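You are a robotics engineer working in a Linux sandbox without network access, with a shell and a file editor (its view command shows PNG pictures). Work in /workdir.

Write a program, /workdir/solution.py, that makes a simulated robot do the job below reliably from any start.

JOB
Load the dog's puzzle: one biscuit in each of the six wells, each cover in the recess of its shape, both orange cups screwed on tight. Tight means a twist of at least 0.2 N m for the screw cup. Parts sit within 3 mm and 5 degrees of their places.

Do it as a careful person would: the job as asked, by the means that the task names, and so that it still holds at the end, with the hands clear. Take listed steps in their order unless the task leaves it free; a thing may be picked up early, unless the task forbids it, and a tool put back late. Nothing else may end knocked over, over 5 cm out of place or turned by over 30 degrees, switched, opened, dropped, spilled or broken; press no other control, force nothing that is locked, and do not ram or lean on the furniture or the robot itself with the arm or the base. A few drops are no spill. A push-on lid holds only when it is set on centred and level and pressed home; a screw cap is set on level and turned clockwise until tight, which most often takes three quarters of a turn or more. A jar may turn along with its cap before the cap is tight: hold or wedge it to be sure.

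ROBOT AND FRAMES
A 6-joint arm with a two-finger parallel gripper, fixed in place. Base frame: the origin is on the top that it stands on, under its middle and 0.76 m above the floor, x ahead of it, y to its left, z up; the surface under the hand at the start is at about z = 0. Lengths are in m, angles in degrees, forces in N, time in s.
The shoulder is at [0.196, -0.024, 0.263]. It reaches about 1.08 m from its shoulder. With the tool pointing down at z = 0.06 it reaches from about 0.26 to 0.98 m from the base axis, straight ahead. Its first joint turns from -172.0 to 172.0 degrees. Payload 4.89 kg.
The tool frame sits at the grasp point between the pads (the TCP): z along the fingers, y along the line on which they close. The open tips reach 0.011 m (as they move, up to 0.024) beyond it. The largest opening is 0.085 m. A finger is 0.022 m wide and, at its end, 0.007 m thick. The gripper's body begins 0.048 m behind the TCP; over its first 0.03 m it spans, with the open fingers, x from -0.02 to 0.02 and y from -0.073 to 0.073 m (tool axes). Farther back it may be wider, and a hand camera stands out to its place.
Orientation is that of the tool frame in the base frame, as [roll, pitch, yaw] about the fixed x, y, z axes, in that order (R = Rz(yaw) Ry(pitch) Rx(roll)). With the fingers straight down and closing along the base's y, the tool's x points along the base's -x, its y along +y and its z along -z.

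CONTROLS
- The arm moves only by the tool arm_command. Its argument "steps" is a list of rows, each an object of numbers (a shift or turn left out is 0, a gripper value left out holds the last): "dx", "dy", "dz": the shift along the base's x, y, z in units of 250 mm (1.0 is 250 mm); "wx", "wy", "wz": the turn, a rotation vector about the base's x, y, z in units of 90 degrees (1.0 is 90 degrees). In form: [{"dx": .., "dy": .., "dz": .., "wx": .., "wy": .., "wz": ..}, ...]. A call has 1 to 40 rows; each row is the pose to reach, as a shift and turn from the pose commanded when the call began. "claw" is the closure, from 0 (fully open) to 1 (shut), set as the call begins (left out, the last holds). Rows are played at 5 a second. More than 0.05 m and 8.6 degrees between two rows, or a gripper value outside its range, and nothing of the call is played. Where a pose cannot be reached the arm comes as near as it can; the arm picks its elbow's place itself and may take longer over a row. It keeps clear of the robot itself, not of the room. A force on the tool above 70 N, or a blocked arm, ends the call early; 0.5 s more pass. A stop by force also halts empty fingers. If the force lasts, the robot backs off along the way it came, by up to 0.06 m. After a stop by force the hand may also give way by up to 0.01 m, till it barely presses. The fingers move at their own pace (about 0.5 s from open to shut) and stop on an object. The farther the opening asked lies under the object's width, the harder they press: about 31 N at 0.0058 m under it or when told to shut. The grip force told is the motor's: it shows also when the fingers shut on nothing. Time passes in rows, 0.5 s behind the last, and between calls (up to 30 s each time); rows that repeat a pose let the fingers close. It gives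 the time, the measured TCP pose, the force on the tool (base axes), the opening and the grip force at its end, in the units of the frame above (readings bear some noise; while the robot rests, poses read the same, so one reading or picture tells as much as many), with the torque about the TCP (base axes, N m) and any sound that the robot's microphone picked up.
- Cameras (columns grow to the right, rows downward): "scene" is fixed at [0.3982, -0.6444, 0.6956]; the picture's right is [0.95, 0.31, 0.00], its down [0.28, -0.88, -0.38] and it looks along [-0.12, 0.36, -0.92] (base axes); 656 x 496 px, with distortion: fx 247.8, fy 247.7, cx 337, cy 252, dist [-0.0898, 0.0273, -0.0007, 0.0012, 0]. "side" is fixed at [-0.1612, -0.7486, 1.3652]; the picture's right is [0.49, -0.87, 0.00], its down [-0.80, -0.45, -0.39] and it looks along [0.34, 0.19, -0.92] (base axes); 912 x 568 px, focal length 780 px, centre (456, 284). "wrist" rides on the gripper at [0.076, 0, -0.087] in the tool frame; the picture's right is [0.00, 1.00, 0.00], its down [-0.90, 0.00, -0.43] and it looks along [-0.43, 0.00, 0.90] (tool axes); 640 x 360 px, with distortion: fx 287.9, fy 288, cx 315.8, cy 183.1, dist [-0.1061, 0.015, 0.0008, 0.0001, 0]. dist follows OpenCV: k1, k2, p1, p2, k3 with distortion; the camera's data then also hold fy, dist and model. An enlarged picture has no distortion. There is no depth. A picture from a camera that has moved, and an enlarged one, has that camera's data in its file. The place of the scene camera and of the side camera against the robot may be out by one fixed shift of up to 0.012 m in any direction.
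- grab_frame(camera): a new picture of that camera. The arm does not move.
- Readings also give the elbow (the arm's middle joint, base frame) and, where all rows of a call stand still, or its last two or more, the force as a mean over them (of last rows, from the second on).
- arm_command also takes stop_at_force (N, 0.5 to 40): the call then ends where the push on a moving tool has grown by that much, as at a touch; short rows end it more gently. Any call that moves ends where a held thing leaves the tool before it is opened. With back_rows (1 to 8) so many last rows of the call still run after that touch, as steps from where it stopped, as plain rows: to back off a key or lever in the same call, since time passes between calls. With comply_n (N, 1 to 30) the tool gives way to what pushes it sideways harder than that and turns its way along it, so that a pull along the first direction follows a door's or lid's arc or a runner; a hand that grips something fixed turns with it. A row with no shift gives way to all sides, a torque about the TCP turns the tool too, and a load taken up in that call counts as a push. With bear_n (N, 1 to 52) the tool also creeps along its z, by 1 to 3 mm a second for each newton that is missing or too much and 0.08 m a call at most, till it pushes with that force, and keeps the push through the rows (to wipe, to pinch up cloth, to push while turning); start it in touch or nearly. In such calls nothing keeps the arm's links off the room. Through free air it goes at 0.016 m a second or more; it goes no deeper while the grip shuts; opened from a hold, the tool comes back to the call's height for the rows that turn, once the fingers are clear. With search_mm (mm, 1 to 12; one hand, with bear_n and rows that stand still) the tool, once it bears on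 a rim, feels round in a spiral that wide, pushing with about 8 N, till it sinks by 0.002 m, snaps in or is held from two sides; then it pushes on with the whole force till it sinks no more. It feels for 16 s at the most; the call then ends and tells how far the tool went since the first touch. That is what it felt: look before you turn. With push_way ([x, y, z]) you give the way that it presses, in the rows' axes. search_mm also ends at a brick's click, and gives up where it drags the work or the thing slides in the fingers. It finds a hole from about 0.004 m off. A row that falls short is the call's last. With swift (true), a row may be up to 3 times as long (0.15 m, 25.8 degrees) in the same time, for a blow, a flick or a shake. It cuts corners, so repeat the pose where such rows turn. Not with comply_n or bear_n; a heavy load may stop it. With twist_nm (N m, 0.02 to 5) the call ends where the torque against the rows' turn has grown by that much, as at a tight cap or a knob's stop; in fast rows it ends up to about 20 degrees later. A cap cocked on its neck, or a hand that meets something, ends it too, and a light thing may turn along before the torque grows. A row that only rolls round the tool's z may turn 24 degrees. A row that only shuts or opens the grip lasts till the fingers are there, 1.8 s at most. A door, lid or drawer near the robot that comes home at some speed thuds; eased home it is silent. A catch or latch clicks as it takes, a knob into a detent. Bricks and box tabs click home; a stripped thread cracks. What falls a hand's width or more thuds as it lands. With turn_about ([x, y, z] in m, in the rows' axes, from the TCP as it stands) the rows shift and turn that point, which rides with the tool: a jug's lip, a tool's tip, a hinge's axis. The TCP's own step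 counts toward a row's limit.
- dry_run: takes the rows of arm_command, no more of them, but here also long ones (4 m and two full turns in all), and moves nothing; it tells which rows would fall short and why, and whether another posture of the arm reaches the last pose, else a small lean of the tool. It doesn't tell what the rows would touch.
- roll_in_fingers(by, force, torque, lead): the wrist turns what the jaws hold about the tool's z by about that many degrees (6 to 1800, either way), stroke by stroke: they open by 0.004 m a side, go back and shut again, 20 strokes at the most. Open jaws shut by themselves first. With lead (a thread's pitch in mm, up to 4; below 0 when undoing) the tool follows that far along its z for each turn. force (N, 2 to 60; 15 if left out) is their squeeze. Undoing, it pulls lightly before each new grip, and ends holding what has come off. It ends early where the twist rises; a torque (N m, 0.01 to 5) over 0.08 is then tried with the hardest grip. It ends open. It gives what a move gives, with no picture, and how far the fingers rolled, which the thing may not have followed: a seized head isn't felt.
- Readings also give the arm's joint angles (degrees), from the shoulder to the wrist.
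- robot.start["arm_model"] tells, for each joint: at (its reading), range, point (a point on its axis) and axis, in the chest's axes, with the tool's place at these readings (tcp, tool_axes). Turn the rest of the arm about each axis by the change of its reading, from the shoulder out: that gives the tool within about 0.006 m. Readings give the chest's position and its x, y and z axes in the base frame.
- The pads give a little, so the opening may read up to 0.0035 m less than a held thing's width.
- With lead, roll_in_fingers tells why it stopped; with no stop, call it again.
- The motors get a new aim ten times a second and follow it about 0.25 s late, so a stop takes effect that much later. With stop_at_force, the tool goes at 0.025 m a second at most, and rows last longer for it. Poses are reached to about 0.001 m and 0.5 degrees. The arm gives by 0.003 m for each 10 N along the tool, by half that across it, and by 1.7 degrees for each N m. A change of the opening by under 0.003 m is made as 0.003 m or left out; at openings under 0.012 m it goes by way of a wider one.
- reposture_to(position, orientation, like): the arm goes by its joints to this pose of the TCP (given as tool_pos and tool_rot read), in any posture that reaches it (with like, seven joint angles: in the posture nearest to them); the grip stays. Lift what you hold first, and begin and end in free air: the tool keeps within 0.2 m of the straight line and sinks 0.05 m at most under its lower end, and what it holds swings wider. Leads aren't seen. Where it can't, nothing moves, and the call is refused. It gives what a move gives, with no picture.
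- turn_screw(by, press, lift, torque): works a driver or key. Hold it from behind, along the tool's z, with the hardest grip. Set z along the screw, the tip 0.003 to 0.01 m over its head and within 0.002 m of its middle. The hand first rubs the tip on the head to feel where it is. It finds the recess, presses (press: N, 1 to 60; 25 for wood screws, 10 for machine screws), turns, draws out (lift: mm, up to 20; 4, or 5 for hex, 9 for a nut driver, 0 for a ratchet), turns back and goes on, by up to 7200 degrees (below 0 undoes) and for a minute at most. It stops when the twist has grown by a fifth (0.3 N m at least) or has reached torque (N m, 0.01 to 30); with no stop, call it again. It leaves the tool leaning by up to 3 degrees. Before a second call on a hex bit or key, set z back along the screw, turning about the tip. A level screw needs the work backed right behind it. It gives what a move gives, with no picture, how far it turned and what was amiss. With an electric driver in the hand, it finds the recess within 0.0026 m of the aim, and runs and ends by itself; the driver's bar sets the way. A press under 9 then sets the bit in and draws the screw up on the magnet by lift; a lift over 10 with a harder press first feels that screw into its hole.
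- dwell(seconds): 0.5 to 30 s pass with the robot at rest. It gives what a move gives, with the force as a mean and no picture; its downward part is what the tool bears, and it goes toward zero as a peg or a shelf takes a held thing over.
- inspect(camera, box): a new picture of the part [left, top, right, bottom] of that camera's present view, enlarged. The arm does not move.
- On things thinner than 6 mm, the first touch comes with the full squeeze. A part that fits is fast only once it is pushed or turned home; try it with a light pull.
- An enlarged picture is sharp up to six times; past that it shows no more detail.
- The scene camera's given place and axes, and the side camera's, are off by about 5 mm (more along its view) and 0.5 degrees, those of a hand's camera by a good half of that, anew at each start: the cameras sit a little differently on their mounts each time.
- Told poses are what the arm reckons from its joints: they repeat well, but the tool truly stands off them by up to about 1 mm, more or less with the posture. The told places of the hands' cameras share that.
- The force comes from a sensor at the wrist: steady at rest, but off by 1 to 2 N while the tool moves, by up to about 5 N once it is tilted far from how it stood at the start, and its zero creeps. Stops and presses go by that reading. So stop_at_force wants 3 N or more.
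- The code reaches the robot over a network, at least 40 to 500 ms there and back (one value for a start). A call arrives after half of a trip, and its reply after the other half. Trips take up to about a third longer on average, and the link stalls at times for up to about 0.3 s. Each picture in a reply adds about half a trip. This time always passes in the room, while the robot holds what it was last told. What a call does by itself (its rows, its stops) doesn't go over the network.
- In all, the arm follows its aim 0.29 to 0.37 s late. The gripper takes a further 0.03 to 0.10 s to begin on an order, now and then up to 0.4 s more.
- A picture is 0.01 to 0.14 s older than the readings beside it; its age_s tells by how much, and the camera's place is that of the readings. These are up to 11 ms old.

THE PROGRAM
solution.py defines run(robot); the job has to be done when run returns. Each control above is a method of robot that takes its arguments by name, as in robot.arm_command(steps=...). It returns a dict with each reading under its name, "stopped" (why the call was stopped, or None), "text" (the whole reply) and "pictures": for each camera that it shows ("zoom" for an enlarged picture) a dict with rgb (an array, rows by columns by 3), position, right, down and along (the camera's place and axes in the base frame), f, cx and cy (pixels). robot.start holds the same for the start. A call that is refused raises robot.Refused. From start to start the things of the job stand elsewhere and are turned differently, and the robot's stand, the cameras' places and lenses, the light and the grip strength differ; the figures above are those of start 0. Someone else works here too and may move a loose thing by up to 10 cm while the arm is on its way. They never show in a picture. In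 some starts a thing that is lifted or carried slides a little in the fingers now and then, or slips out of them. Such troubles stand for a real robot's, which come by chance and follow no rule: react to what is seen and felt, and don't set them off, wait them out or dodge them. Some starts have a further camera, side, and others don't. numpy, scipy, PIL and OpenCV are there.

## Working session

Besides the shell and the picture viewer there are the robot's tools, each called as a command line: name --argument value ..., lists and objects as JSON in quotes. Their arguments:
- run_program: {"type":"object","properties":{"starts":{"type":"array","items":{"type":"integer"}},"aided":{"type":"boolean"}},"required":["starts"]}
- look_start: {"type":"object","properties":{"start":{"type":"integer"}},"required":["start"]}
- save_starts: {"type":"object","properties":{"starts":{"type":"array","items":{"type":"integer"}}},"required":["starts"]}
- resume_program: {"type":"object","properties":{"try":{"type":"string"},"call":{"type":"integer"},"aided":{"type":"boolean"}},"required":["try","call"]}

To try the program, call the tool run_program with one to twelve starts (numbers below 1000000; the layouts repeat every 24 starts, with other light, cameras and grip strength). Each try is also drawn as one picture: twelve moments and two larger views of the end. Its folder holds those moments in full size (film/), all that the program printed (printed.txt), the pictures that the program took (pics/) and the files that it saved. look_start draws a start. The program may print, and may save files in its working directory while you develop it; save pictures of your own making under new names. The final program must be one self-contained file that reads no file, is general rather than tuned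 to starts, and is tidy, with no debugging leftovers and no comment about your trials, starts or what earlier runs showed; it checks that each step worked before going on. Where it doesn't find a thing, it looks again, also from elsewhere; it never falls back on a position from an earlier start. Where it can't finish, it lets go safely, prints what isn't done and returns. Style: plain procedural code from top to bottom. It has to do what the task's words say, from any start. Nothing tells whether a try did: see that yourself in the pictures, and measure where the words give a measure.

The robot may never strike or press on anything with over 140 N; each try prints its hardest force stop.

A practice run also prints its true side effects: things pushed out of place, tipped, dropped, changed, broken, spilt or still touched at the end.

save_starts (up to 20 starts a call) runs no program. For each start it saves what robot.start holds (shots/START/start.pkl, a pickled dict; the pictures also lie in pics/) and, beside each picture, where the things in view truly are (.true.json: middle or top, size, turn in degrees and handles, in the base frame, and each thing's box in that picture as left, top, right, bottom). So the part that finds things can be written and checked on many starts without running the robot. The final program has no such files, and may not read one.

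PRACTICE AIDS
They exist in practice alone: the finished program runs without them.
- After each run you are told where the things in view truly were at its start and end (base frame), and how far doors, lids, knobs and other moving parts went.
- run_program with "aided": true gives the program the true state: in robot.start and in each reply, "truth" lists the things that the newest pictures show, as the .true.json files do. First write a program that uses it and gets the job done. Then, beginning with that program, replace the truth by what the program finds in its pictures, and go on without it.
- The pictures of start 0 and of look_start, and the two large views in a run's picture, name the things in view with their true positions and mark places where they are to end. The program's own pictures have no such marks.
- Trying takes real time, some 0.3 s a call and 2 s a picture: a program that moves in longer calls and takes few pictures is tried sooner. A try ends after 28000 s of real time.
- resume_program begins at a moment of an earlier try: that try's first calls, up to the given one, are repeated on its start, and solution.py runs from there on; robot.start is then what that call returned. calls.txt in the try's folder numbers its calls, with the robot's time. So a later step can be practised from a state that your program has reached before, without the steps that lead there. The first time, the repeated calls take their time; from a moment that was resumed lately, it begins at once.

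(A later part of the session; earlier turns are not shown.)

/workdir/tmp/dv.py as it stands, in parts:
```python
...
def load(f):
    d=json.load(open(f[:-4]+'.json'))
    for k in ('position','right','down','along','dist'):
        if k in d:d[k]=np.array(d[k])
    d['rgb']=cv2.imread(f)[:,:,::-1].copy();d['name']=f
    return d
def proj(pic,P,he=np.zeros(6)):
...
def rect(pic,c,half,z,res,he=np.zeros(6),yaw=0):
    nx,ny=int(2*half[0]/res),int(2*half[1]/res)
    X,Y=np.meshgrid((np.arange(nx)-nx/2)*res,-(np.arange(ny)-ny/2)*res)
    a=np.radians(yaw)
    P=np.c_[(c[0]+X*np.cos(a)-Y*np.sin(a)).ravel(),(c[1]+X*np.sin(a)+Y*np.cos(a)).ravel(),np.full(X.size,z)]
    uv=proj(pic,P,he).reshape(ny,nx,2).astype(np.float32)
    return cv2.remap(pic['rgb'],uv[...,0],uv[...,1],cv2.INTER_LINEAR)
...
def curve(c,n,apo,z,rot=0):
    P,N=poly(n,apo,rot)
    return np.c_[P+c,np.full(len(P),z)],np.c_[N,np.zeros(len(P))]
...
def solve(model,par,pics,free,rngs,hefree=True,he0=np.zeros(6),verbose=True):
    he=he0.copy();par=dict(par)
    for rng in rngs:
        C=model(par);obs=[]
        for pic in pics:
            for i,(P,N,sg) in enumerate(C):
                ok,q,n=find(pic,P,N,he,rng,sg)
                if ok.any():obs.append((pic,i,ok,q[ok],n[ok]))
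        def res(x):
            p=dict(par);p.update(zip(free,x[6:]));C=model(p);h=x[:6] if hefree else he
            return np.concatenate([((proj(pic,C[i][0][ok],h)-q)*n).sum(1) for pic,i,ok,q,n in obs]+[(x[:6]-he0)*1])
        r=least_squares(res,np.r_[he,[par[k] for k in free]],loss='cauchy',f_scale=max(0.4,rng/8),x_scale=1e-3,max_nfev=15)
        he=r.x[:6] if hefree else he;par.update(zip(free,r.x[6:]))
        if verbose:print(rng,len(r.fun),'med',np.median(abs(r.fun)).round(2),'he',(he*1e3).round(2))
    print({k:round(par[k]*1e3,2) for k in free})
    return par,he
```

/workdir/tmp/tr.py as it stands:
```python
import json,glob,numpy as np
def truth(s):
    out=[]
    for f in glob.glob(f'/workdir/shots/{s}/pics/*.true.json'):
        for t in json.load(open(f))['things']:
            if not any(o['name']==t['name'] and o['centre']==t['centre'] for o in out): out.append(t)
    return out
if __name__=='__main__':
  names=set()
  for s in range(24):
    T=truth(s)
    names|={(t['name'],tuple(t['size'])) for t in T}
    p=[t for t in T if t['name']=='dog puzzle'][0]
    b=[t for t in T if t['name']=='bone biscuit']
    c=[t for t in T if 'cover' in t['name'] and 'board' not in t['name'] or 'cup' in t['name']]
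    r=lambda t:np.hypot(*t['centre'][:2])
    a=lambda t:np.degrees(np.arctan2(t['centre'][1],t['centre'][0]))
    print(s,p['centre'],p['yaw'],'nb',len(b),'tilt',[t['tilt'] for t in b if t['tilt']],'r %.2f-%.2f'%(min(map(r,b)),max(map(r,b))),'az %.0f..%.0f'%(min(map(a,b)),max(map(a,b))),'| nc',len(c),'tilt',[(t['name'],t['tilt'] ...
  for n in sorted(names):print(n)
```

```bash
cd /workdir/tmp && sed -i 's/print({k:round(par\[k\]\*1e3,2) for k in free})/print({k:round(float(par[k]*1e3),2) for k in free})/' dv.py && cat > m3.py <<'E'
from dv import *
import pickle
D='/workdir/runs/005_start9/pics/'
pics=[load(f) for f in sorted(glob.glob(D+'0[0-4]*zoom.png'))]
par,he=pickle.load(open('m2.pkl','rb'))
def W(p,P,N):
    R=Rot.from_euler('z',p['yaw']);return R.apply(P)+[p['x'],p['y'],0],R.apply(N)
par.update(nz=0.047,ni=0.023,no=0.026,wr=0.023,wz=0.027,br=0.023,bz=0.008)
def neck(p): return [W(p,*curve([0,y],0,p[r],p['nz']))+(s,) for y in(.045,-.045) for r,s in(('ni',[1,1,1]),('no',[-1,-1,-1]))]
par,_=solve(neck,par,[pics[i] for i in (1,4,7,10,13,16,19,22,25,28)],['nz','ni','no'],[8,4,3],False,he)
def well(p): return [W(p,*curve([x,y],0,p['wr'],p['wz']))+([1,1,1],) for y in(.045,-.045) for x in (.088,-.088)]
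par,_=solve(well,par,pics,['wr','wz'],[10,5,3],False,he)
def bot(p): return [W(p,*curve([x,y],0,p['wr'],p['bz']))+(None,) for y in(.045,-.045) for x in (.088,-.088)]
par,_=solve(bot,par,pics[:18],['bz'],[10,5,3],False,he)
o=[]
for i in (0,3,4,24,28,29):
    pic=pics[i];im=pic['rgb'].copy()
    for P,N,_ in neck(par)+well(par)+bot(par)+[W(par,*curve([0,-.045],0,par['ni'],par['bz']))+(0,)]:
        for u in proj(pic,P,he): 
            if abs(u).max()<2000:cv2.circle(im,(int(u[0]*16),int(u[1]*16)),12,(0,255,0),-1,16,4)
    o.append(im[:356,120:520])
cv2.imwrite('a.png',np.vstack([np.hstack(o[:3]),np.hstack(o[3:])])[:,:,::-1])
E
python3 m3.py
```

```text
8 1092 med 0.8 he [-0.12  0.45  4.68  1.45 -3.39  0.57]
4 970 med 0.56 he [-0.12  0.45  4.68  1.45 -3.39  0.57]
3 932 med 0.43 he [-0.12  0.45  4.68  1.45 -3.39  0.57]
{'nz': 46.98, 'ni': 22.89, 'no': 25.89}
10 1342 med 0.52 he [-0.12  0.45  4.68  1.45 -3.39  0.57]
5 1361 med 0.5 he [-0.12  0.45  4.68  1.45 -3.39  0.57]
3 1336 med 0.48 he [-0.12  0.45  4.68  1.45 -3.39  0.57]
{'wr': 22.91, 'wz': 27.85}
10 684 med 2.54 he [-0.12  0.45  4.68  1.45 -3.39  0.57]
5 503 med 0.51 he [-0.12  0.45  4.68  1.45 -3.39  0.57]
3 439 med 0.32 he [-0.12  0.45  4.68  1.45 -3.39  0.57]
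{'bz': 8.8}
```

View /workdir/tmp/a.png

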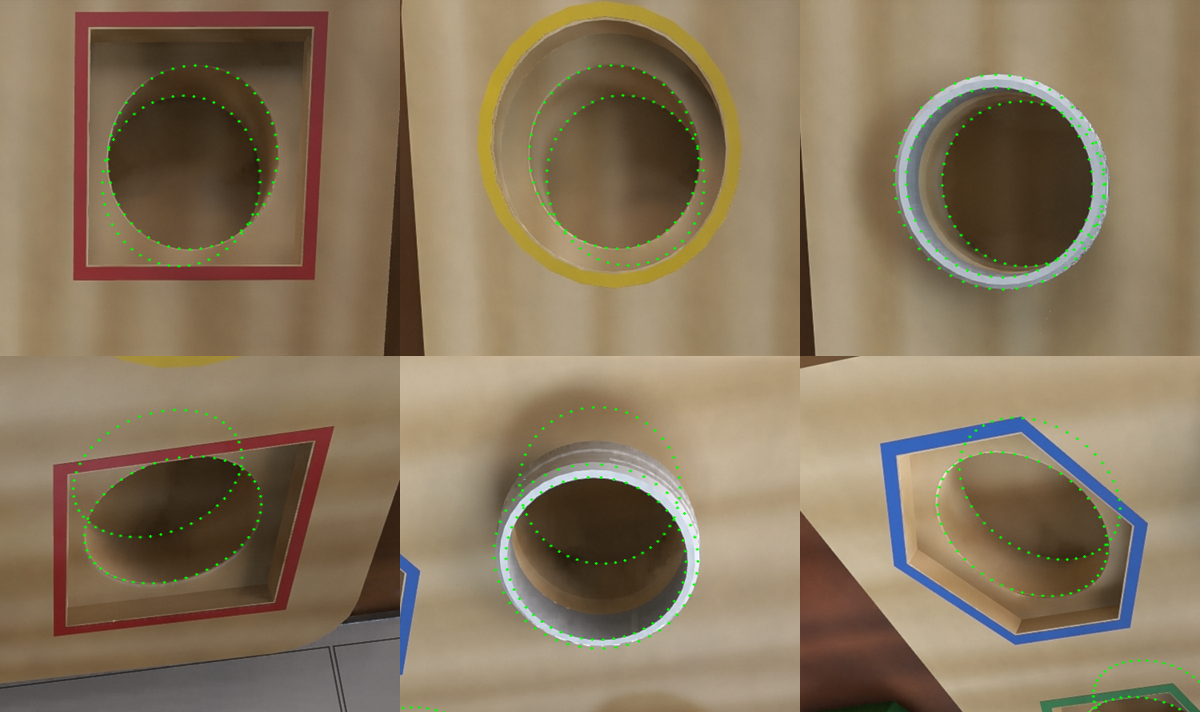

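```bash
cd /workdir/tmp && cat > m4.py <<'E'
from dv import *
import pickle
D='/workdir/runs/005_start9/pics/'
_,he=pickle.load(open('m2.pkl','rb'))
L=lambda *n:[load(D+'%03d_zoom.png'%i) for i in n]
def W(p,P,N):
    R=Rot.from_euler('z',p['yaw']);return R.apply(P)+[p['x'],p['y'],0],R.apply(N)
o=[]
def show(pics,C):
    for pic in pics:
        im=pic['rgb'].copy()
        for P,N,_ in C:
            for u in proj(pic,P,he): 
                if abs(u).max()<2000:cv2.circle(im,(int(u[0]*16),int(u[1]*16)),10,(0,255,255),-1,16,4)
        o.append(im[20:340,160:480])
for name,xy,n,rot,a,pics in (('pent',(.7262,-.2932),5,-90,.028,L(53,61,69)),('round',(.8262,-.4012),0,0,.03,L(54,62,70))):
    par=dict(x=xy[0],y=xy[1],yaw=0,a=a,z=0.016,kr=0.009,kz=0.039,br=0.008)
    m=lambda p:[W(p,*curve([0,0],n,p['a'],p['z'],rot))+(None,)]
    par,_=solve(m,par,pics,['x','y','a','z']+['yaw']*(n>0),[8,4,2.5],False,he,False)
    k=lambda p:[W(p,*curve([0,0],0,p['kr'],p['kz']))+(None,)]
    par,_=solve(k,par,pics,['kr','kz'],[8,4,2.5],False,he,False)
    show(pics,m(par)+k(par)+[W(par,*curve([0,0],n,par['a'],0.009,rot))+(0,),W(par,*curve([0,0],0,0.008,par['z'],rot))+(0,)])
# cup dots
def dots(pic,n):
    g=pic['rgb'][...,0].astype(np.float32);bh=cv2.morphologyEx(g,cv2.MORPH_BLACKHAT,cv2.getStructuringElement(2,(25,25)))
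    m=(bh>0.5*bh[120:240,250:390].max()).astype(np.uint8);k,lab,st,c=cv2.connectedComponentsWithStats(m)
    i=[j for j in range(1,k) if 25<st[j,4]<400 and st[j,4]>0.55*st[j,2]*st[j,3]]
    i.sort(key=lambda j:np.hypot(*(c[j]-[320,180])));return c[i[:n]],st[i[:n],4]
pics=L(56,64,72);ds=[dots(p,6)[0] for p in pics]
def r(x):
    a=x[4]+np.arange(6)*np.pi/3;P=np.c_[x[0]+x[3]*np.cos(a),x[1]+x[3]*np.sin(a),np.full(6,x[2])]
    return np.concatenate([np.linalg.norm(proj(p,P,he)[None]-d[:,None],axis=2).min(1) for p,d in zip(pics,ds)])
s=least_squares(r,[.726,-.401,.032,.012,0],x_scale=1e-3);print('cup dots',s.x.round(5),s.fun.round(1),dots(pics[1],6)[1],pics[1]['f'])
par=dict(x=s.x[0],y=s.x[1],yaw=0,z=s.x[2],a=.0265,b=.0288,bz=0.03)
m=lambda p:[W(p,*curve([0,0],0,p['a'],p['z']))+(None,)]
par,_=solve(m,par,pics,['a'],[4,2.5],False,he,False)
m2=lambda p:[W(p,*curve([0,0],0,p['b'],p['bz']))+(None,)]
par,_=solve(m2,par,pics,['b','bz'],[3,2.5],False,he,False)
show(pics,m(par)+m2(par)+[W(par,*curve([0,0],0,.0295,.009))+(0,)])
pics=L(77,81,84);ds=[dots(p,3)[0] for p in pics]
def r(x):
    a=np.arange(-1,2)*x[3];P=np.c_[x[0]+a*np.cos(x[4]),x[1]+a*np.sin(x[4]),np.full(3,x[2])]
    return np.concatenate([np.linalg.norm(proj(p,P,he)[None]-d[:,None],axis=2).min(1) for p,d in zip(pics,ds)])
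s=least_squares(r,[.273,-.422,.021,.008,np.radians(147)],x_scale=1e-3);print('bis dots',s.x.round(5),s.fun.round(1),dots(pics[1],3)[1])
par=dict(x=s.x[0],y=s.x[1],yaw=s.x[4],z=s.x[2],lx=.015,ly=.0055,lr=.0056,w=.0062)
def bone(p):
    P=[];N=[]
    for sx in(1,-1):
        for sy in(1,-1):
            for a in np.radians(np.arange(-55,150,15)):
                n=np.array([sx*np.cos(a),sy*np.sin(a)]);P.append(np.array([sx*p['lx'],sy*p['ly']])+p['lr']*n);N.append(n)
            for x in(.001,.003,.005,.007):P.append([sx*x,sy*p['w']]);N.append([0,sy])
    return [W(p,np.c_[P,np.full(len(P),p['z'])],np.c_[N,np.zeros(len(P))])+(None,)]
par,_=solve(bone,par,pics,['lx','ly','lr','w','x','y','z','yaw'],[6,3,2.5],False,he,False)
show(pics,bone(par))
cv2.imwrite('a.png',np.vstack([np.hstack(o[i:i+6]) for i in (0,6)])[:,:,::-1])
E
python3 m4.py
```

```text
{'x': 726.3, 'y': -296.48, 'a': 27.71, 'z': 18.12, 'yaw': 0.91}
{'kr': 9.48, 'kz': 38.71}
{'x': 826.24, 'y': -400.39, 'a': 30.05, 'z': 17.68}
{'kr': 9.45, 'kz': 39.13}
cup dots [ 7.2627e-01 -4.0059e-01  3.2190e-02  1.2000e-02  3.0000e-04] [0.4 0.6 0.5 0.6 0.6 0.5 0.4 0.6 0.5 0.5 0.5 0.5 0.2 0.1 0.1 0.  0.1 0.1] [218 228 234 227 216 218] 942.4
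{'a': 27.52}
{'b': 29.54, 'bz': 30.12}
bis dots [ 0.27292 -0.42241  0.02149  0.00799  2.56942] [1.3 1.6 1.1 0.2 0.1 0.2 1.1 1.3 1.3] [ 97 100  97]
{'lx': 14.46, 'ly': 4.98, 'lr': 5.75, 'w': 6.5, 'x': 272.84, 'y': -422.36, 'z': 21.33, 'yaw': 2567.71}
```

View /workdir/tmp/a.png

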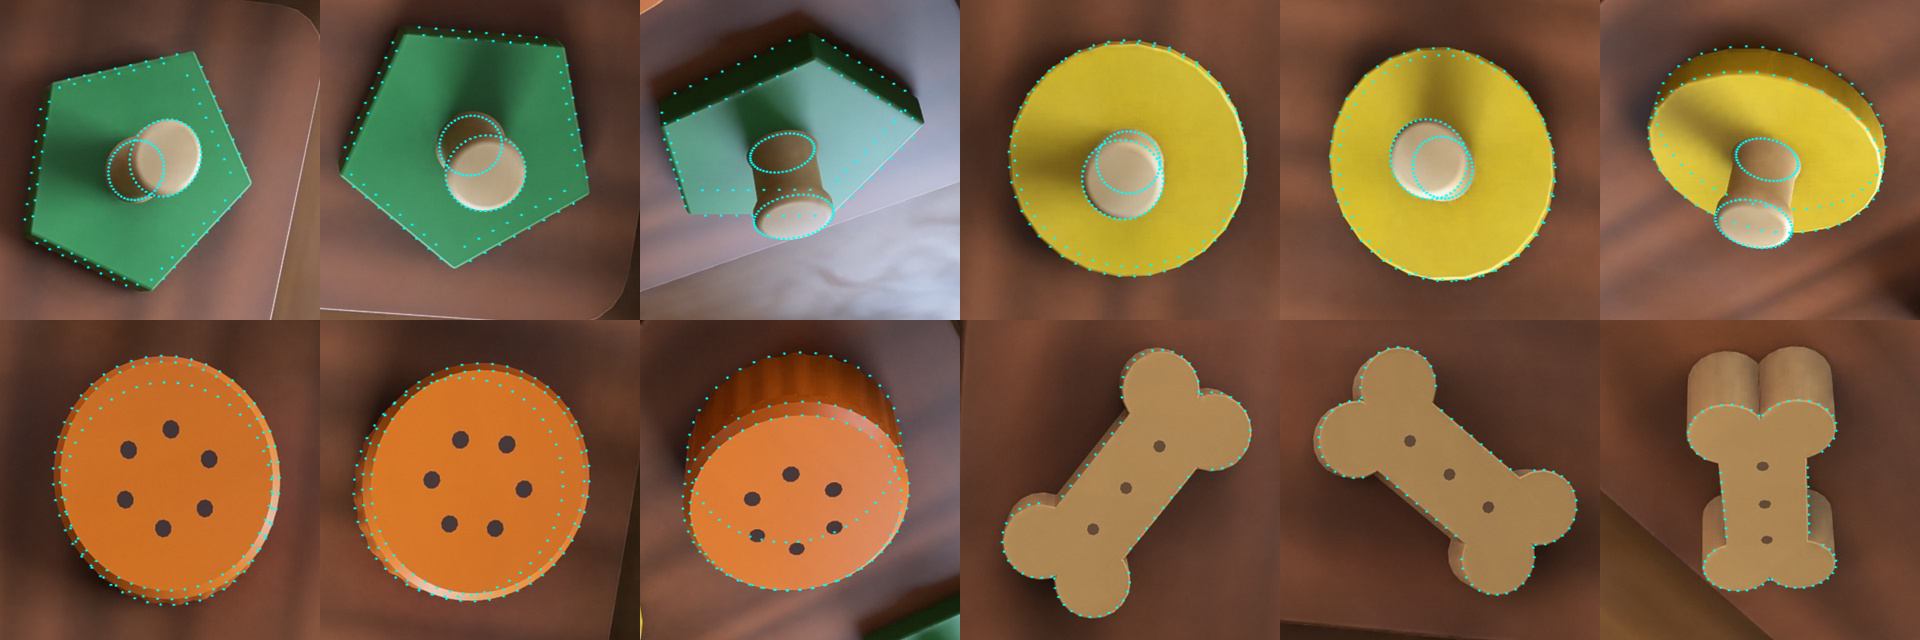

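```bash
cd /workdir
cd tmp && cat > m5.py <<'E'
from dv import *
from tr import truth
import pickle
o=[]
for s,cam in ((6,'scene'),(22,'scene'),(3,'side'),(4,'scene'),(17,'scene'),(12,'scene')):
    pic=pickle.load(open(f'../shots/{s}/start.pkl','rb'))['pictures'][cam];im=pic['rgb'].copy()
    def line(P):
        P=np.array(P,float);Q=np.vstack([np.linspace(P[i],P[(i+1)%len(P)],12) for i in range(len(P))])
        for u in proj(pic,Q):
            if abs(u).max()<2000:cv2.circle(im,(int(u[0]*16),int(u[1]*16)),16,(0,255,0),-1,16,4)
    for t in truth(s):
        if t['name']=='leaflet':
            R=Rot.from_euler('z',t['yaw'],degrees=True);c=np.array(t['centre'])*[1,1,0]
            line(R.apply([[-.21,-.0965,0],[.21,-.0965,0],[.21,.035,.265],[-.21,.035,.265]])+c)
    for z in (0.1,):line([[.17,.14,z],[.17,-.14,z],[-.17,-.14,z],[-.17,.14,z]])
    o.append(cv2.resize(im,(656,int(656*im.shape[0]/im.shape[1])))); o[-1]=np.pad(o[-1],((0,496-len(o[-1])),(0,0),(0,0)))
cv2.imwrite('a.png',np.vstack([np.hstack(o[:3]),np.hstack(o[3:])])[:,:,::-1])
for s in range(24):
    T=truth(s);g=lambda n:[t for t in T if t['name']==n]
    def rel(t,b):
        v=Rot.from_euler('z',-b['yaw'],degrees=True).apply(np.array(t['centre'])-b['centre']);return v[:2]
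    out=f'{s} '
    if g('leaflet'):
        l=g('leaflet')[0];out+=f"leaf {l['centre'][:2]} {l['yaw']} pz{rel(g('dog puzzle')[0],l).round(2)} "
    if g('biscuit board'):
        b=g('biscuit board')[0]
        for t in g('bone biscuit'):
            v=rel(t,b);d=np.abs(v)-[.125,.1];dist=np.linalg.norm(np.maximum(d,0))+min(d.max(),0)
            if t['centre'][2]<0.01 and dist<0.04 or t['tilt']:out+=f" [d{dist*1e3:.0f} a{(t['yaw']-b['yaw']+(90 if d[0]>d[1] else 0)+90)%180-90:.0f} t{t['tilt']}]"
    print(out)
E
python3 m5.py
```

```text
0 
1  [d14 a-66 t17]
2 leaf [0.687, -0.594] -179.0 pz[ 0.1  -0.25] 
3 leaf [0.585, 0.299] -43.0 pz[-0.   -0.31] 
4 leaf [0.462, -0.006] -6.0 pz[ 0.08 -0.34] 
5 leaf [0.615, -0.476] -93.0 pz[ 0.05 -0.36]  [d14 a43 t18] [d15 a-80 t17]
6 leaf [0.379, 0.281] 44.0 pz[ 0.06 -0.23]  [d11 a-83 t19] [d32 a89 t0] [d32 a-29 t0]
7 
8 
9 leaf [0.467, -0.125] 2.0 pz[ 0.05 -0.23] 
10 
11 leaf [0.382, 0.346] 44.0 pz[ 0.01 -0.27] 
12 
13 leaf [0.402, -0.106] -7.0 pz[ 0.13 -0.32]  [d40 a-58 t0] [d4 a41 t28]
14 leaf [0.415, -0.025] 1.0 pz[ 0.1  -0.28] 
15 leaf [0.412, 0.284] 42.0 pz[ 0.04 -0.36] 
16 leaf [0.471, -0.027] 0.0 pz[-0.01 -0.33] 
17 leaf [0.758, 0.103] -40.0 pz[ 0.02 -0.34]  [d5 a-34 t28] [d35 a-80 t0]
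18 leaf [0.431, 0.303] 50.0 pz[-0.02 -0.26]  [d9 a60 t22] [d10 a-30 t23] [d39 a-39 t0] [d9 a83 t21]
19 
20  [d15 a-2 t0]
21 
22 leaf [0.432, 0.304] 45.0 pz[-0.   -0.26]  [d15 a66 t16] [d10 a-4 t33] [d15 a-74 t17]
23 leaf [0.448, -0.085] -6.0 pz[ 0.09 -0.37]  [d8 a-25 t27] [d14 a-20 t21]
```

View /workdir/tmp/a.png

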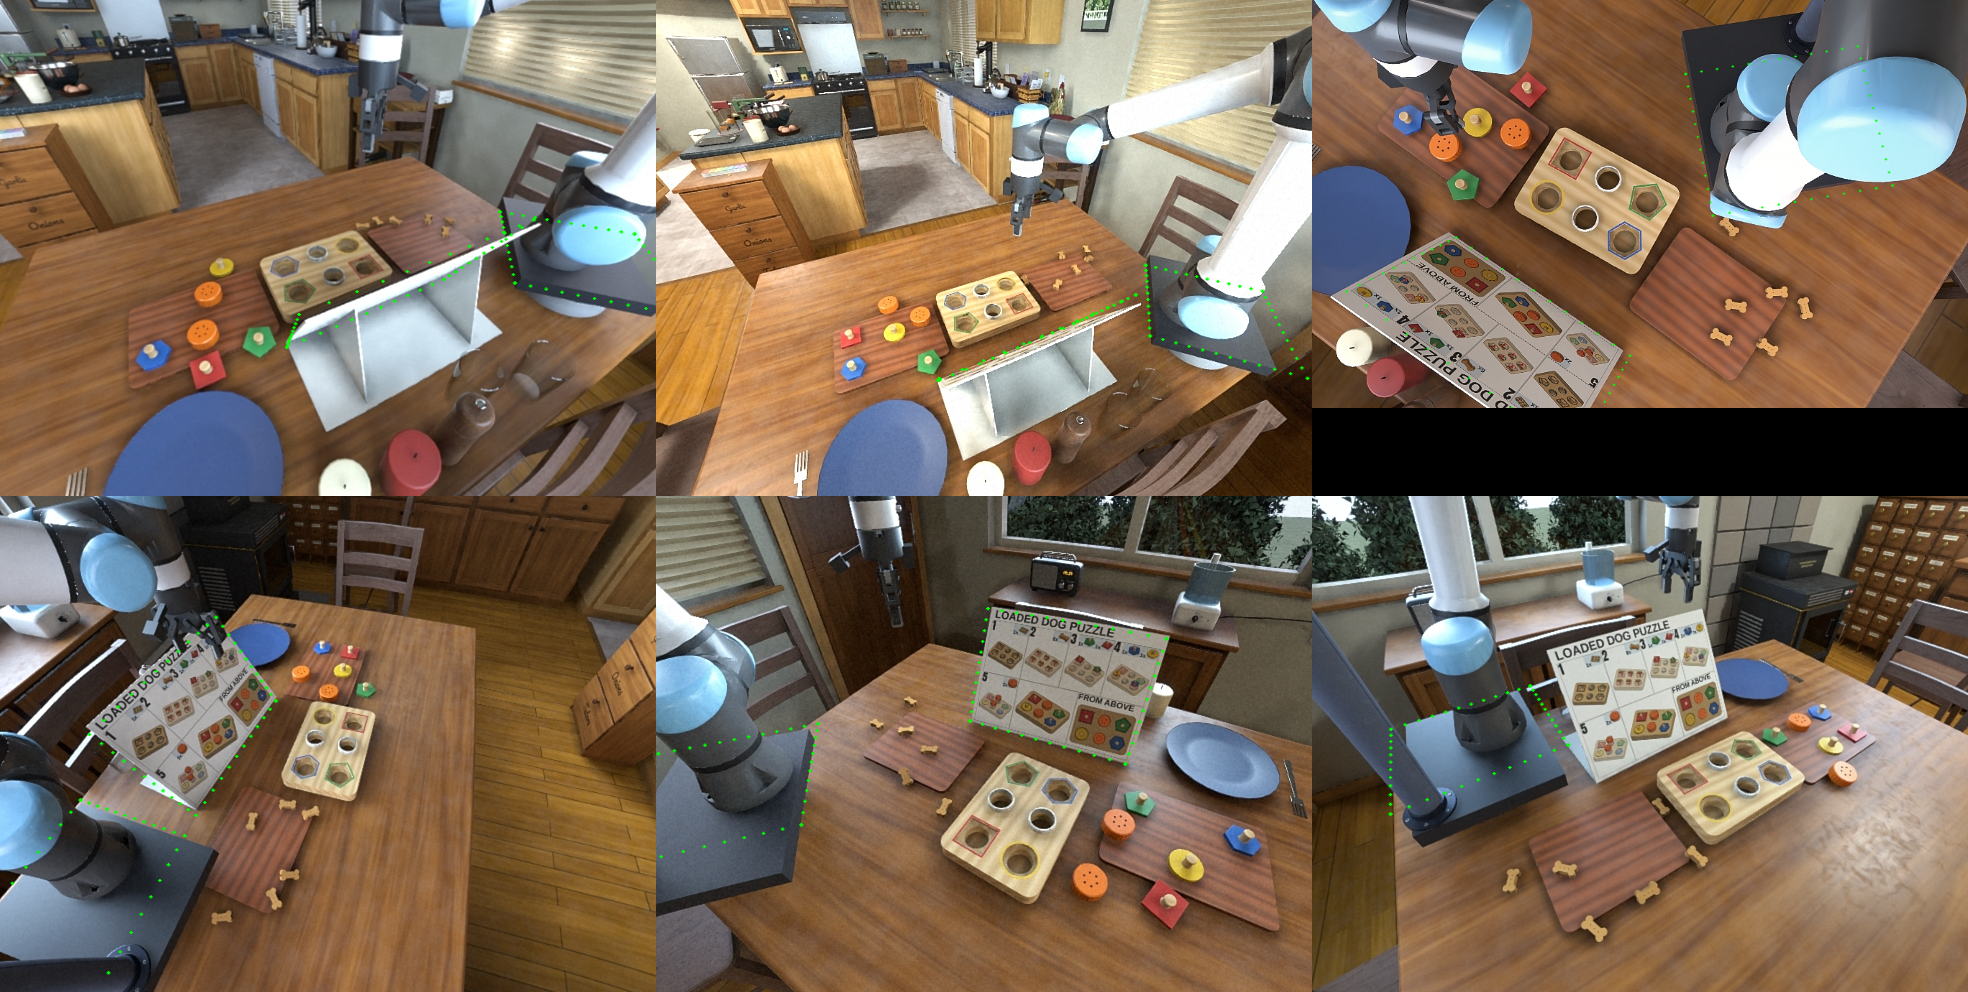

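```bash
cd /workdir/tmp && cat > m6.py <<'E'
from dv import *
import pickle
o=[]
for s,cam in ((12,'scene'),(21,'scene'),(22,'scene'),(10,'side'),(3,'side'),(0,'side'),(5,'side'),(3,'scene')):
    pic=pickle.load(open(f'../shots/{s}/start.pkl','rb'))['pictures'][cam]
    im=rect(pic,(0,-0.05),(0.25,0.25),0.1,0.00125)
    for k in range(-2,3):
        cv2.line(im,(200+80*k,0),(200+80*k,400),(0,255,0) if k else (255,0,0));cv2.line(im,(0,160+80*k),(400,160+80*k),(0,255,0) if k else (255,0,0))
    o.append(im)
cv2.imwrite('a.png',np.vstack([np.hstack(o[:4]),np.hstack(o[4:])])[:,:,::-1])
E
python3 m6.py
```

```text
(no output)
```

View /workdir/tmp/a.png

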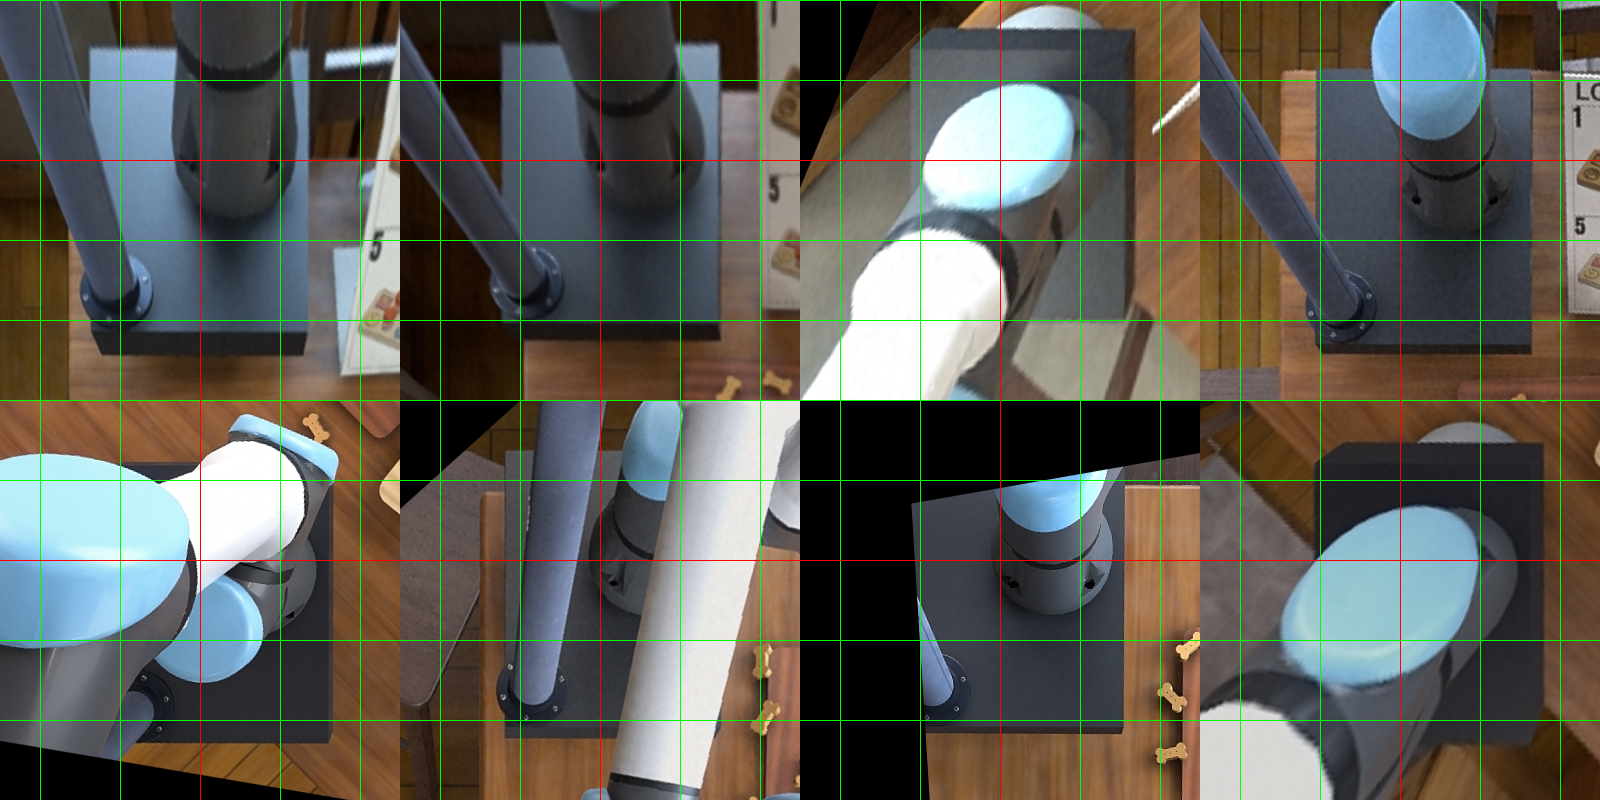

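```bash
cd /workdir && cat > solution.py <<'E'
import numpy as np, pickle
from scipy.spatial.transform import Rotation as Rot
S={}
def down(yaw,pitch=0): return Rot.from_euler('z',yaw,degrees=True)*Rot.from_euler('xyz',[180,0,180],degrees=True)*Rot.from_euler('y',pitch,degrees=True)
def note(tag,r):
    S['p']=np.array(r['tool_pos']);S['R']=Rot.from_euler('xyz',r['tool_rot'],degrees=True)
    extra=[l for l in r['text'].split('\n') if l.split(':')[0] not in ('t','tool_pos','tool_rot','wrist_force','mean force','moment','opening','grasp_force','joint angles','elbow','chest position','chest axes',"joints allow a turn about the tool's z of",'truth')]
    print(tag,r['t'],r['tool_pos'],r['tool_rot'],'F',r.get('mean force',r['wrist_force']),'M',r['moment'],r['opening'],r['grasp_force'],r['stopped'],str(extra)[:400])
    return r
def move(robot,p,R,claw=None,step=0.04,hold=2,deg=8,tag='',**kw):
    d=np.array(p)-S['p']; w=(R*S['R'].inv()).as_rotvec(degrees=True)
    n=int(max(1,np.ceil(np.linalg.norm(d)/step),np.ceil(np.linalg.norm(w)/deg)))
    rows=[]
    for i in list(range(1,n+1))+[n]*hold:
        a=d*i/n/0.25;b=w*i/n/90
        rows.append(dict(dx=a[0],dy=a[1],dz=a[2],wx=b[0],wy=b[1],wz=b[2]))
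    if claw is not None: kw['claw']=claw
    return note(tag+str(np.round(p,4)),robot.arm_command(steps=rows,**kw))
def grip(robot,w,n=4): return note('grip %.4f'%w,robot.arm_command(steps=[{}]*n,claw=float(np.clip(1-w/0.085,0,1))))
def tip(w): return 0.011+np.sqrt(.0575**2-(w/2-.0055)**2)-.044
def pic(robot,name=None):
    r=robot.inspect(camera='wrist',box=[160,130,480,310])
    print('   ',[(t['centre'],t['yaw'],t['tilt']) for t in r.get('truth',[]) if t['name']==name and np.hypot(*(np.array(t['centre'])-S['p'])[:2])<0.06])
def run(robot):
    note('start',robot.start)
    move(robot,[0.63,-0.1,0.36],down(0))
    move(robot,[0.52,-0.4,0.36],down(0))
    W=lambda x,y:np.array([0.5213+x,-0.3491+y])
    for b,yaw,well,w in (((0.2729,-0.4224),-33+90,W(.088,.045),0.016),((0.222,-0.3503),18+90-180,W(0,-.045),0.0)):
        R=down(yaw+90 if yaw<0 else yaw-90)
        move(robot,[*b,0.09],R,claw=1-0.036/0.085);pic(robot,'bone biscuit')
        move(robot,[*b,0.012+tip(0.019)],R,step=0.008,stop_at_force=6)
        grip(robot,w);pic(robot,'bone biscuit')
        move(robot,[*b,0.09],R)
        R=down(45)
        move(robot,[*well,0.09],R);move(robot,[*well,0.08],R);pic(robot,'bone biscuit')
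        move(robot,[*well,0.010+tip(0.019)],R,step=0.004,stop_at_force=4);pic(robot,'bone biscuit')
        grip(robot,0.024)
        move(robot,[*well,0.09],R,step=0.01);pic(robot,'bone biscuit')
    # pentagon
    b=(0.7263,-0.2965);R=down(45)
    move(robot,[*b,0.11],R,claw=1-0.04/0.085);pic(robot,'pentagon cover')
    move(robot,[*b,0.021+tip(0.019)],R,step=0.008,stop_at_force=6)
    grip(robot,0);pic(robot,'pentagon cover')
    move(robot,[*b,0.11],R);well=W(.088,.045)
    move(robot,[*well,0.11],R);move(robot,[*well,0.08],R);pic(robot,'pentagon cover')
    for off in (0.003,0.002,0.0012,0):
        move(robot,[well[0]+off,well[1],0.075],R);move(robot,[well[0]+off,well[1],0.075],R)
        move(robot,[well[0]+off,well[1],0.037+tip(0.019)],R,step=0.002,stop_at_force=5);pic(robot,'pentagon cover')
    grip(robot,0.035)
    move(robot,[*well,0.11],R);pic(robot,'pentagon cover')
    # cup
    b=(0.7263,-0.4006);R=down(45)
    move(robot,[*b,0.11],R,claw=0.1);pic(robot,'screw cup')
    move(robot,[*b,0.017+tip(0.059)],R,step=0.008,stop_at_force=6)
    grip(robot,0);pic(robot,'screw cup')
    move(robot,[*b,0.11],R);well=W(0,-.045);R=down(90)
    move(robot,[*well,0.11],R);move(robot,[*well,0.085],R);pic(robot,'screw cup')
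    move(robot,[*well,0.05],R,step=0.002,stop_at_force=5);pic(robot,'screw cup')
    for k in range(10):
        r=move(robot,S['p'],down(90-(k%5+1)*24),deg=6,hold=2,tag='turn',twist_nm=0.3,bear_n=5)
        if r['stopped']:break
        if k%5==4:
            pic(robot,'screw cup');grip(robot,0.07);move(robot,S['p'],down(90));grip(robot,0)
    note('dwell',robot.dwell(seconds=0.5))
    pic(robot,'screw cup');grip(robot,0.075)
    move(robot,[*well,0.12],S['R']);pic(robot,'screw cup')
E
```

```text
(no output)
```

run_program --starts '[9]' --aided true

```text
start 9: the program ran to its end; ended at 170 s after 92 calls; force stops 0; side effects: none; picture: runs/006_start9/film.png
truly, at the start (base frame, m): dog puzzle middle [0.52, -0.35, 0.024], turned 0.0 degrees; bone biscuit middle [0.059, -0.406, 0.006], turned 120.0 degrees; bone biscuit middle [0.15, -0.387, 0.016], turned -41.0 degrees; bone biscuit middle [0.272, -0.423, 0.016], turned 147.0 degrees; bone biscuit middle [0.125, -0.28, 0.016], turned 18.0 degrees; bone biscuit middle [0.107, -0.492, 0.006], turned 103.0 degrees; bone biscuit middle [0.221, -0.351, 0.016], turned 18.0 degrees; square cover middle [0.713, -0.492, 0.016], turned 9.0 degrees; pentagon cover middle [0.725, -0.294, 0.026], turned 0.0 degrees; round cover middle [0.825, -0.402, 0.026], turned 0.0 degrees; hexagon cover middle [0.925, -0.298, 0.026], turned 0.0 degrees; screw cup middle [0.725, -0.402, 0.022], turned 0.0 degrees; screw cup middle [0.825, -0.298, 0.022], turned 0.0 degrees; leaflet middle [0.467, -0.125, 0.133], turned 2.0 degrees; pepper mill middle [0.522, 0.054, 0.09], turned 104.0 degrees; pillar candle middle [0.608, 0.085, 0.067], turned 0.0 degrees
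truly, at the end (base frame, m): dog puzzle middle [0.52, -0.35, 0.024], turned 0.0 degrees; bone biscuit middle [0.059, -0.406, 0.006], turned 120.0 degrees; bone biscuit middle [0.15, -0.387, 0.016], turned -41.0 degrees; bone biscuit middle [0.61, -0.307, 0.015], turned -129.0 degrees; bone biscuit middle [0.125, -0.28, 0.016], turned 18.0 degrees; bone biscuit middle [0.107, -0.492, 0.006], turned 103.0 degrees; bone biscuit middle [0.52, -0.394, 0.015], turned 42.0 degrees; square cover middle [0.713, -0.492, 0.016], turned 9.0 degrees; pentagon cover middle [0.608, -0.302, 0.045], turned 0.0 degrees; round cover middle [0.825, -0.402, 0.026], turned 0.0 degrees; hexagon cover middle [0.925, -0.298, 0.026], turned 0.0 degrees; screw cup middle [0.52, -0.395, 0.051], turned 164.0 degrees; screw cup middle [0.825, -0.298, 0.022], turned 0.0 degrees; leaflet middle [0.467, -0.125, 0.133], turned 2.0 degrees; cover board middle [0.825, -0.35, 0.005], turned 0.0 degrees; biscuit board middle [0.215, -0.35, 0.005], turned 0.0 degrees
.0 [0.522, -0.3946, 0.0681] [-179.9, 0.0, -161.9] F [0.51, -2.2, 4.85] M [0.11, -0.07, 0.05] 0.0588 42.7 None []
turn[ 0.522  -0.3946  0.0681] 130.4 [0.5223, -0.3951, 0.068] [-179.9, 0.1, 173.8] F [-0.05, -2.77, 4.29] M [0.17, -0.11, 0.05] 0.0588 42.5 None []
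turn[ 0.5223 -0.3951  0.068 ] 132.8 [0.5221, -0.3956, 0.0677] [-180.0, 0.3, 149.9] F [0.37, -2.48, 4.59] M [-0.11, -0.05, 0.03] 0.0588 42.9 None []
    [([0.52, -0.395, 0.053], -75.0, 0)]
grip 0.0700 135.8 [0.5221, -0.3956, 0.0677] [-180.0, 0.3, 149.9] F [-0.26, -0.45, 0.52] M [0.04, -0.11, 0.01] 0.07 0.1 None []
[ 0.5221 -0.3956  0.0677] 140.4 [0.521, -0.3942, 0.0648] [179.6, -0.2, -90.1] F [0.16, -1.41, 0.75] M [0.3, 0.0, 0.01] 0.07 0.1 None []
grip 0.0000 142.5 [0.5209, -0.3943, 0.0651] [179.6, -0.2, -90.1] F [0.02, -1.56, 1.37] M [0.28, 0.03, 0.01] 0.0588 42.5 None []
turn[ 0.5209 -0.3943  0.0651] 144.7 [0.5211, -0.3944, 0.0648] [179.6, 0.0, -113.8] F [-0.22, 0.02, 5.65] M [0.06, 0.27, 0.04] 0.0588 43.1 None []
turn[ 0.5211 -0.3944  0.0648] 147.1 [0.5213, -0.3946, 0.0645] [179.7, -0.1, -138.3] F [-0.29, -1.07, 4.91] M [0.76, 0.36, 0.04] 0.0588 42.7 None []
turn[ 0.5213 -0.3946  0.0645] 149.3 [0.5214, -0.3947, 0.0641] [-179.9, -0.1, -161.9] F [-0.51, -1.7, 4.78] M [0.62, 0.06, 0.01] 0.0588 42.8 None []
turn[ 0.5214 -0.3947  0.0641] 151.8 [0.5213, -0.395, 0.0637] [-179.9, 0.4, 174.3] F [-0.2, -2.8, 4.75] M [0.22, -0.01, 0.04] 0.0588 42.4 None []
turn[ 0.5213 -0.395   0.0637] 154.2 [0.5217, -0.3953, 0.0632] [-179.6, -0.1, 149.6] F [-0.65, -2.93, 4.87] M [0.87, -0.59, -0.03] 0.0588 42.6 None []
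    [([0.52, -0.395, 0.051], 165.0, 0)]
grip 0.0700 157.2 [0.5217, -0.3953, 0.0631] [-179.5, -0.1, 149.5] F [-0.16, -0.82, 0.78] M [0.09, -0.03, -0.01] 0.0707 0.0 None []
[ 0.5217 -0.3953  0.0631] 161.8 [0.5213, -0.3944, 0.0618] [-179.9, -0.2, -89.7] F [0.29, -1.05, 0.39] M [0.14, 0.02, 0.01] 0.0707 0.0 None []
grip 0.0000 163.8 [0.5209, -0.3944, 0.0621] [-180.0, -0.2, -89.7] F [-2.81, -1.68, 0.82] M [0.14, -0.08, -0.01] 0.0588 42.2 None []
dwell 165.1 [0.5209, -0.3944, 0.0621] [-180.0, -0.2, -89.7] F [-3.6, -1.96, 0.68] M [0.12, -0.06, 0.0] 0.0588 43.3 None []
    [([0.52, -0.395, 0.051], 164.0, 0)]
grip 0.0750 167.6 [0.5218, -0.394, 0.0621] [-180.0, -0.2, -89.7] F [-0.42, -1.16, 0.32] M [0.14, -0.02, -0.01] 0.0749 0.2 None []
[ 0.5213 -0.3941  0.12  ] 169.3 [0.5209, -0.3942, 0.1194] [-180.0, -0.2, -89.7] F [-1.09, -0.66, -0.26] M [0.09, -0.14, -0.01] 0.0749 0.1 None []
    [([0.52, -0.395, 0.051], 164.0, 0)]
```

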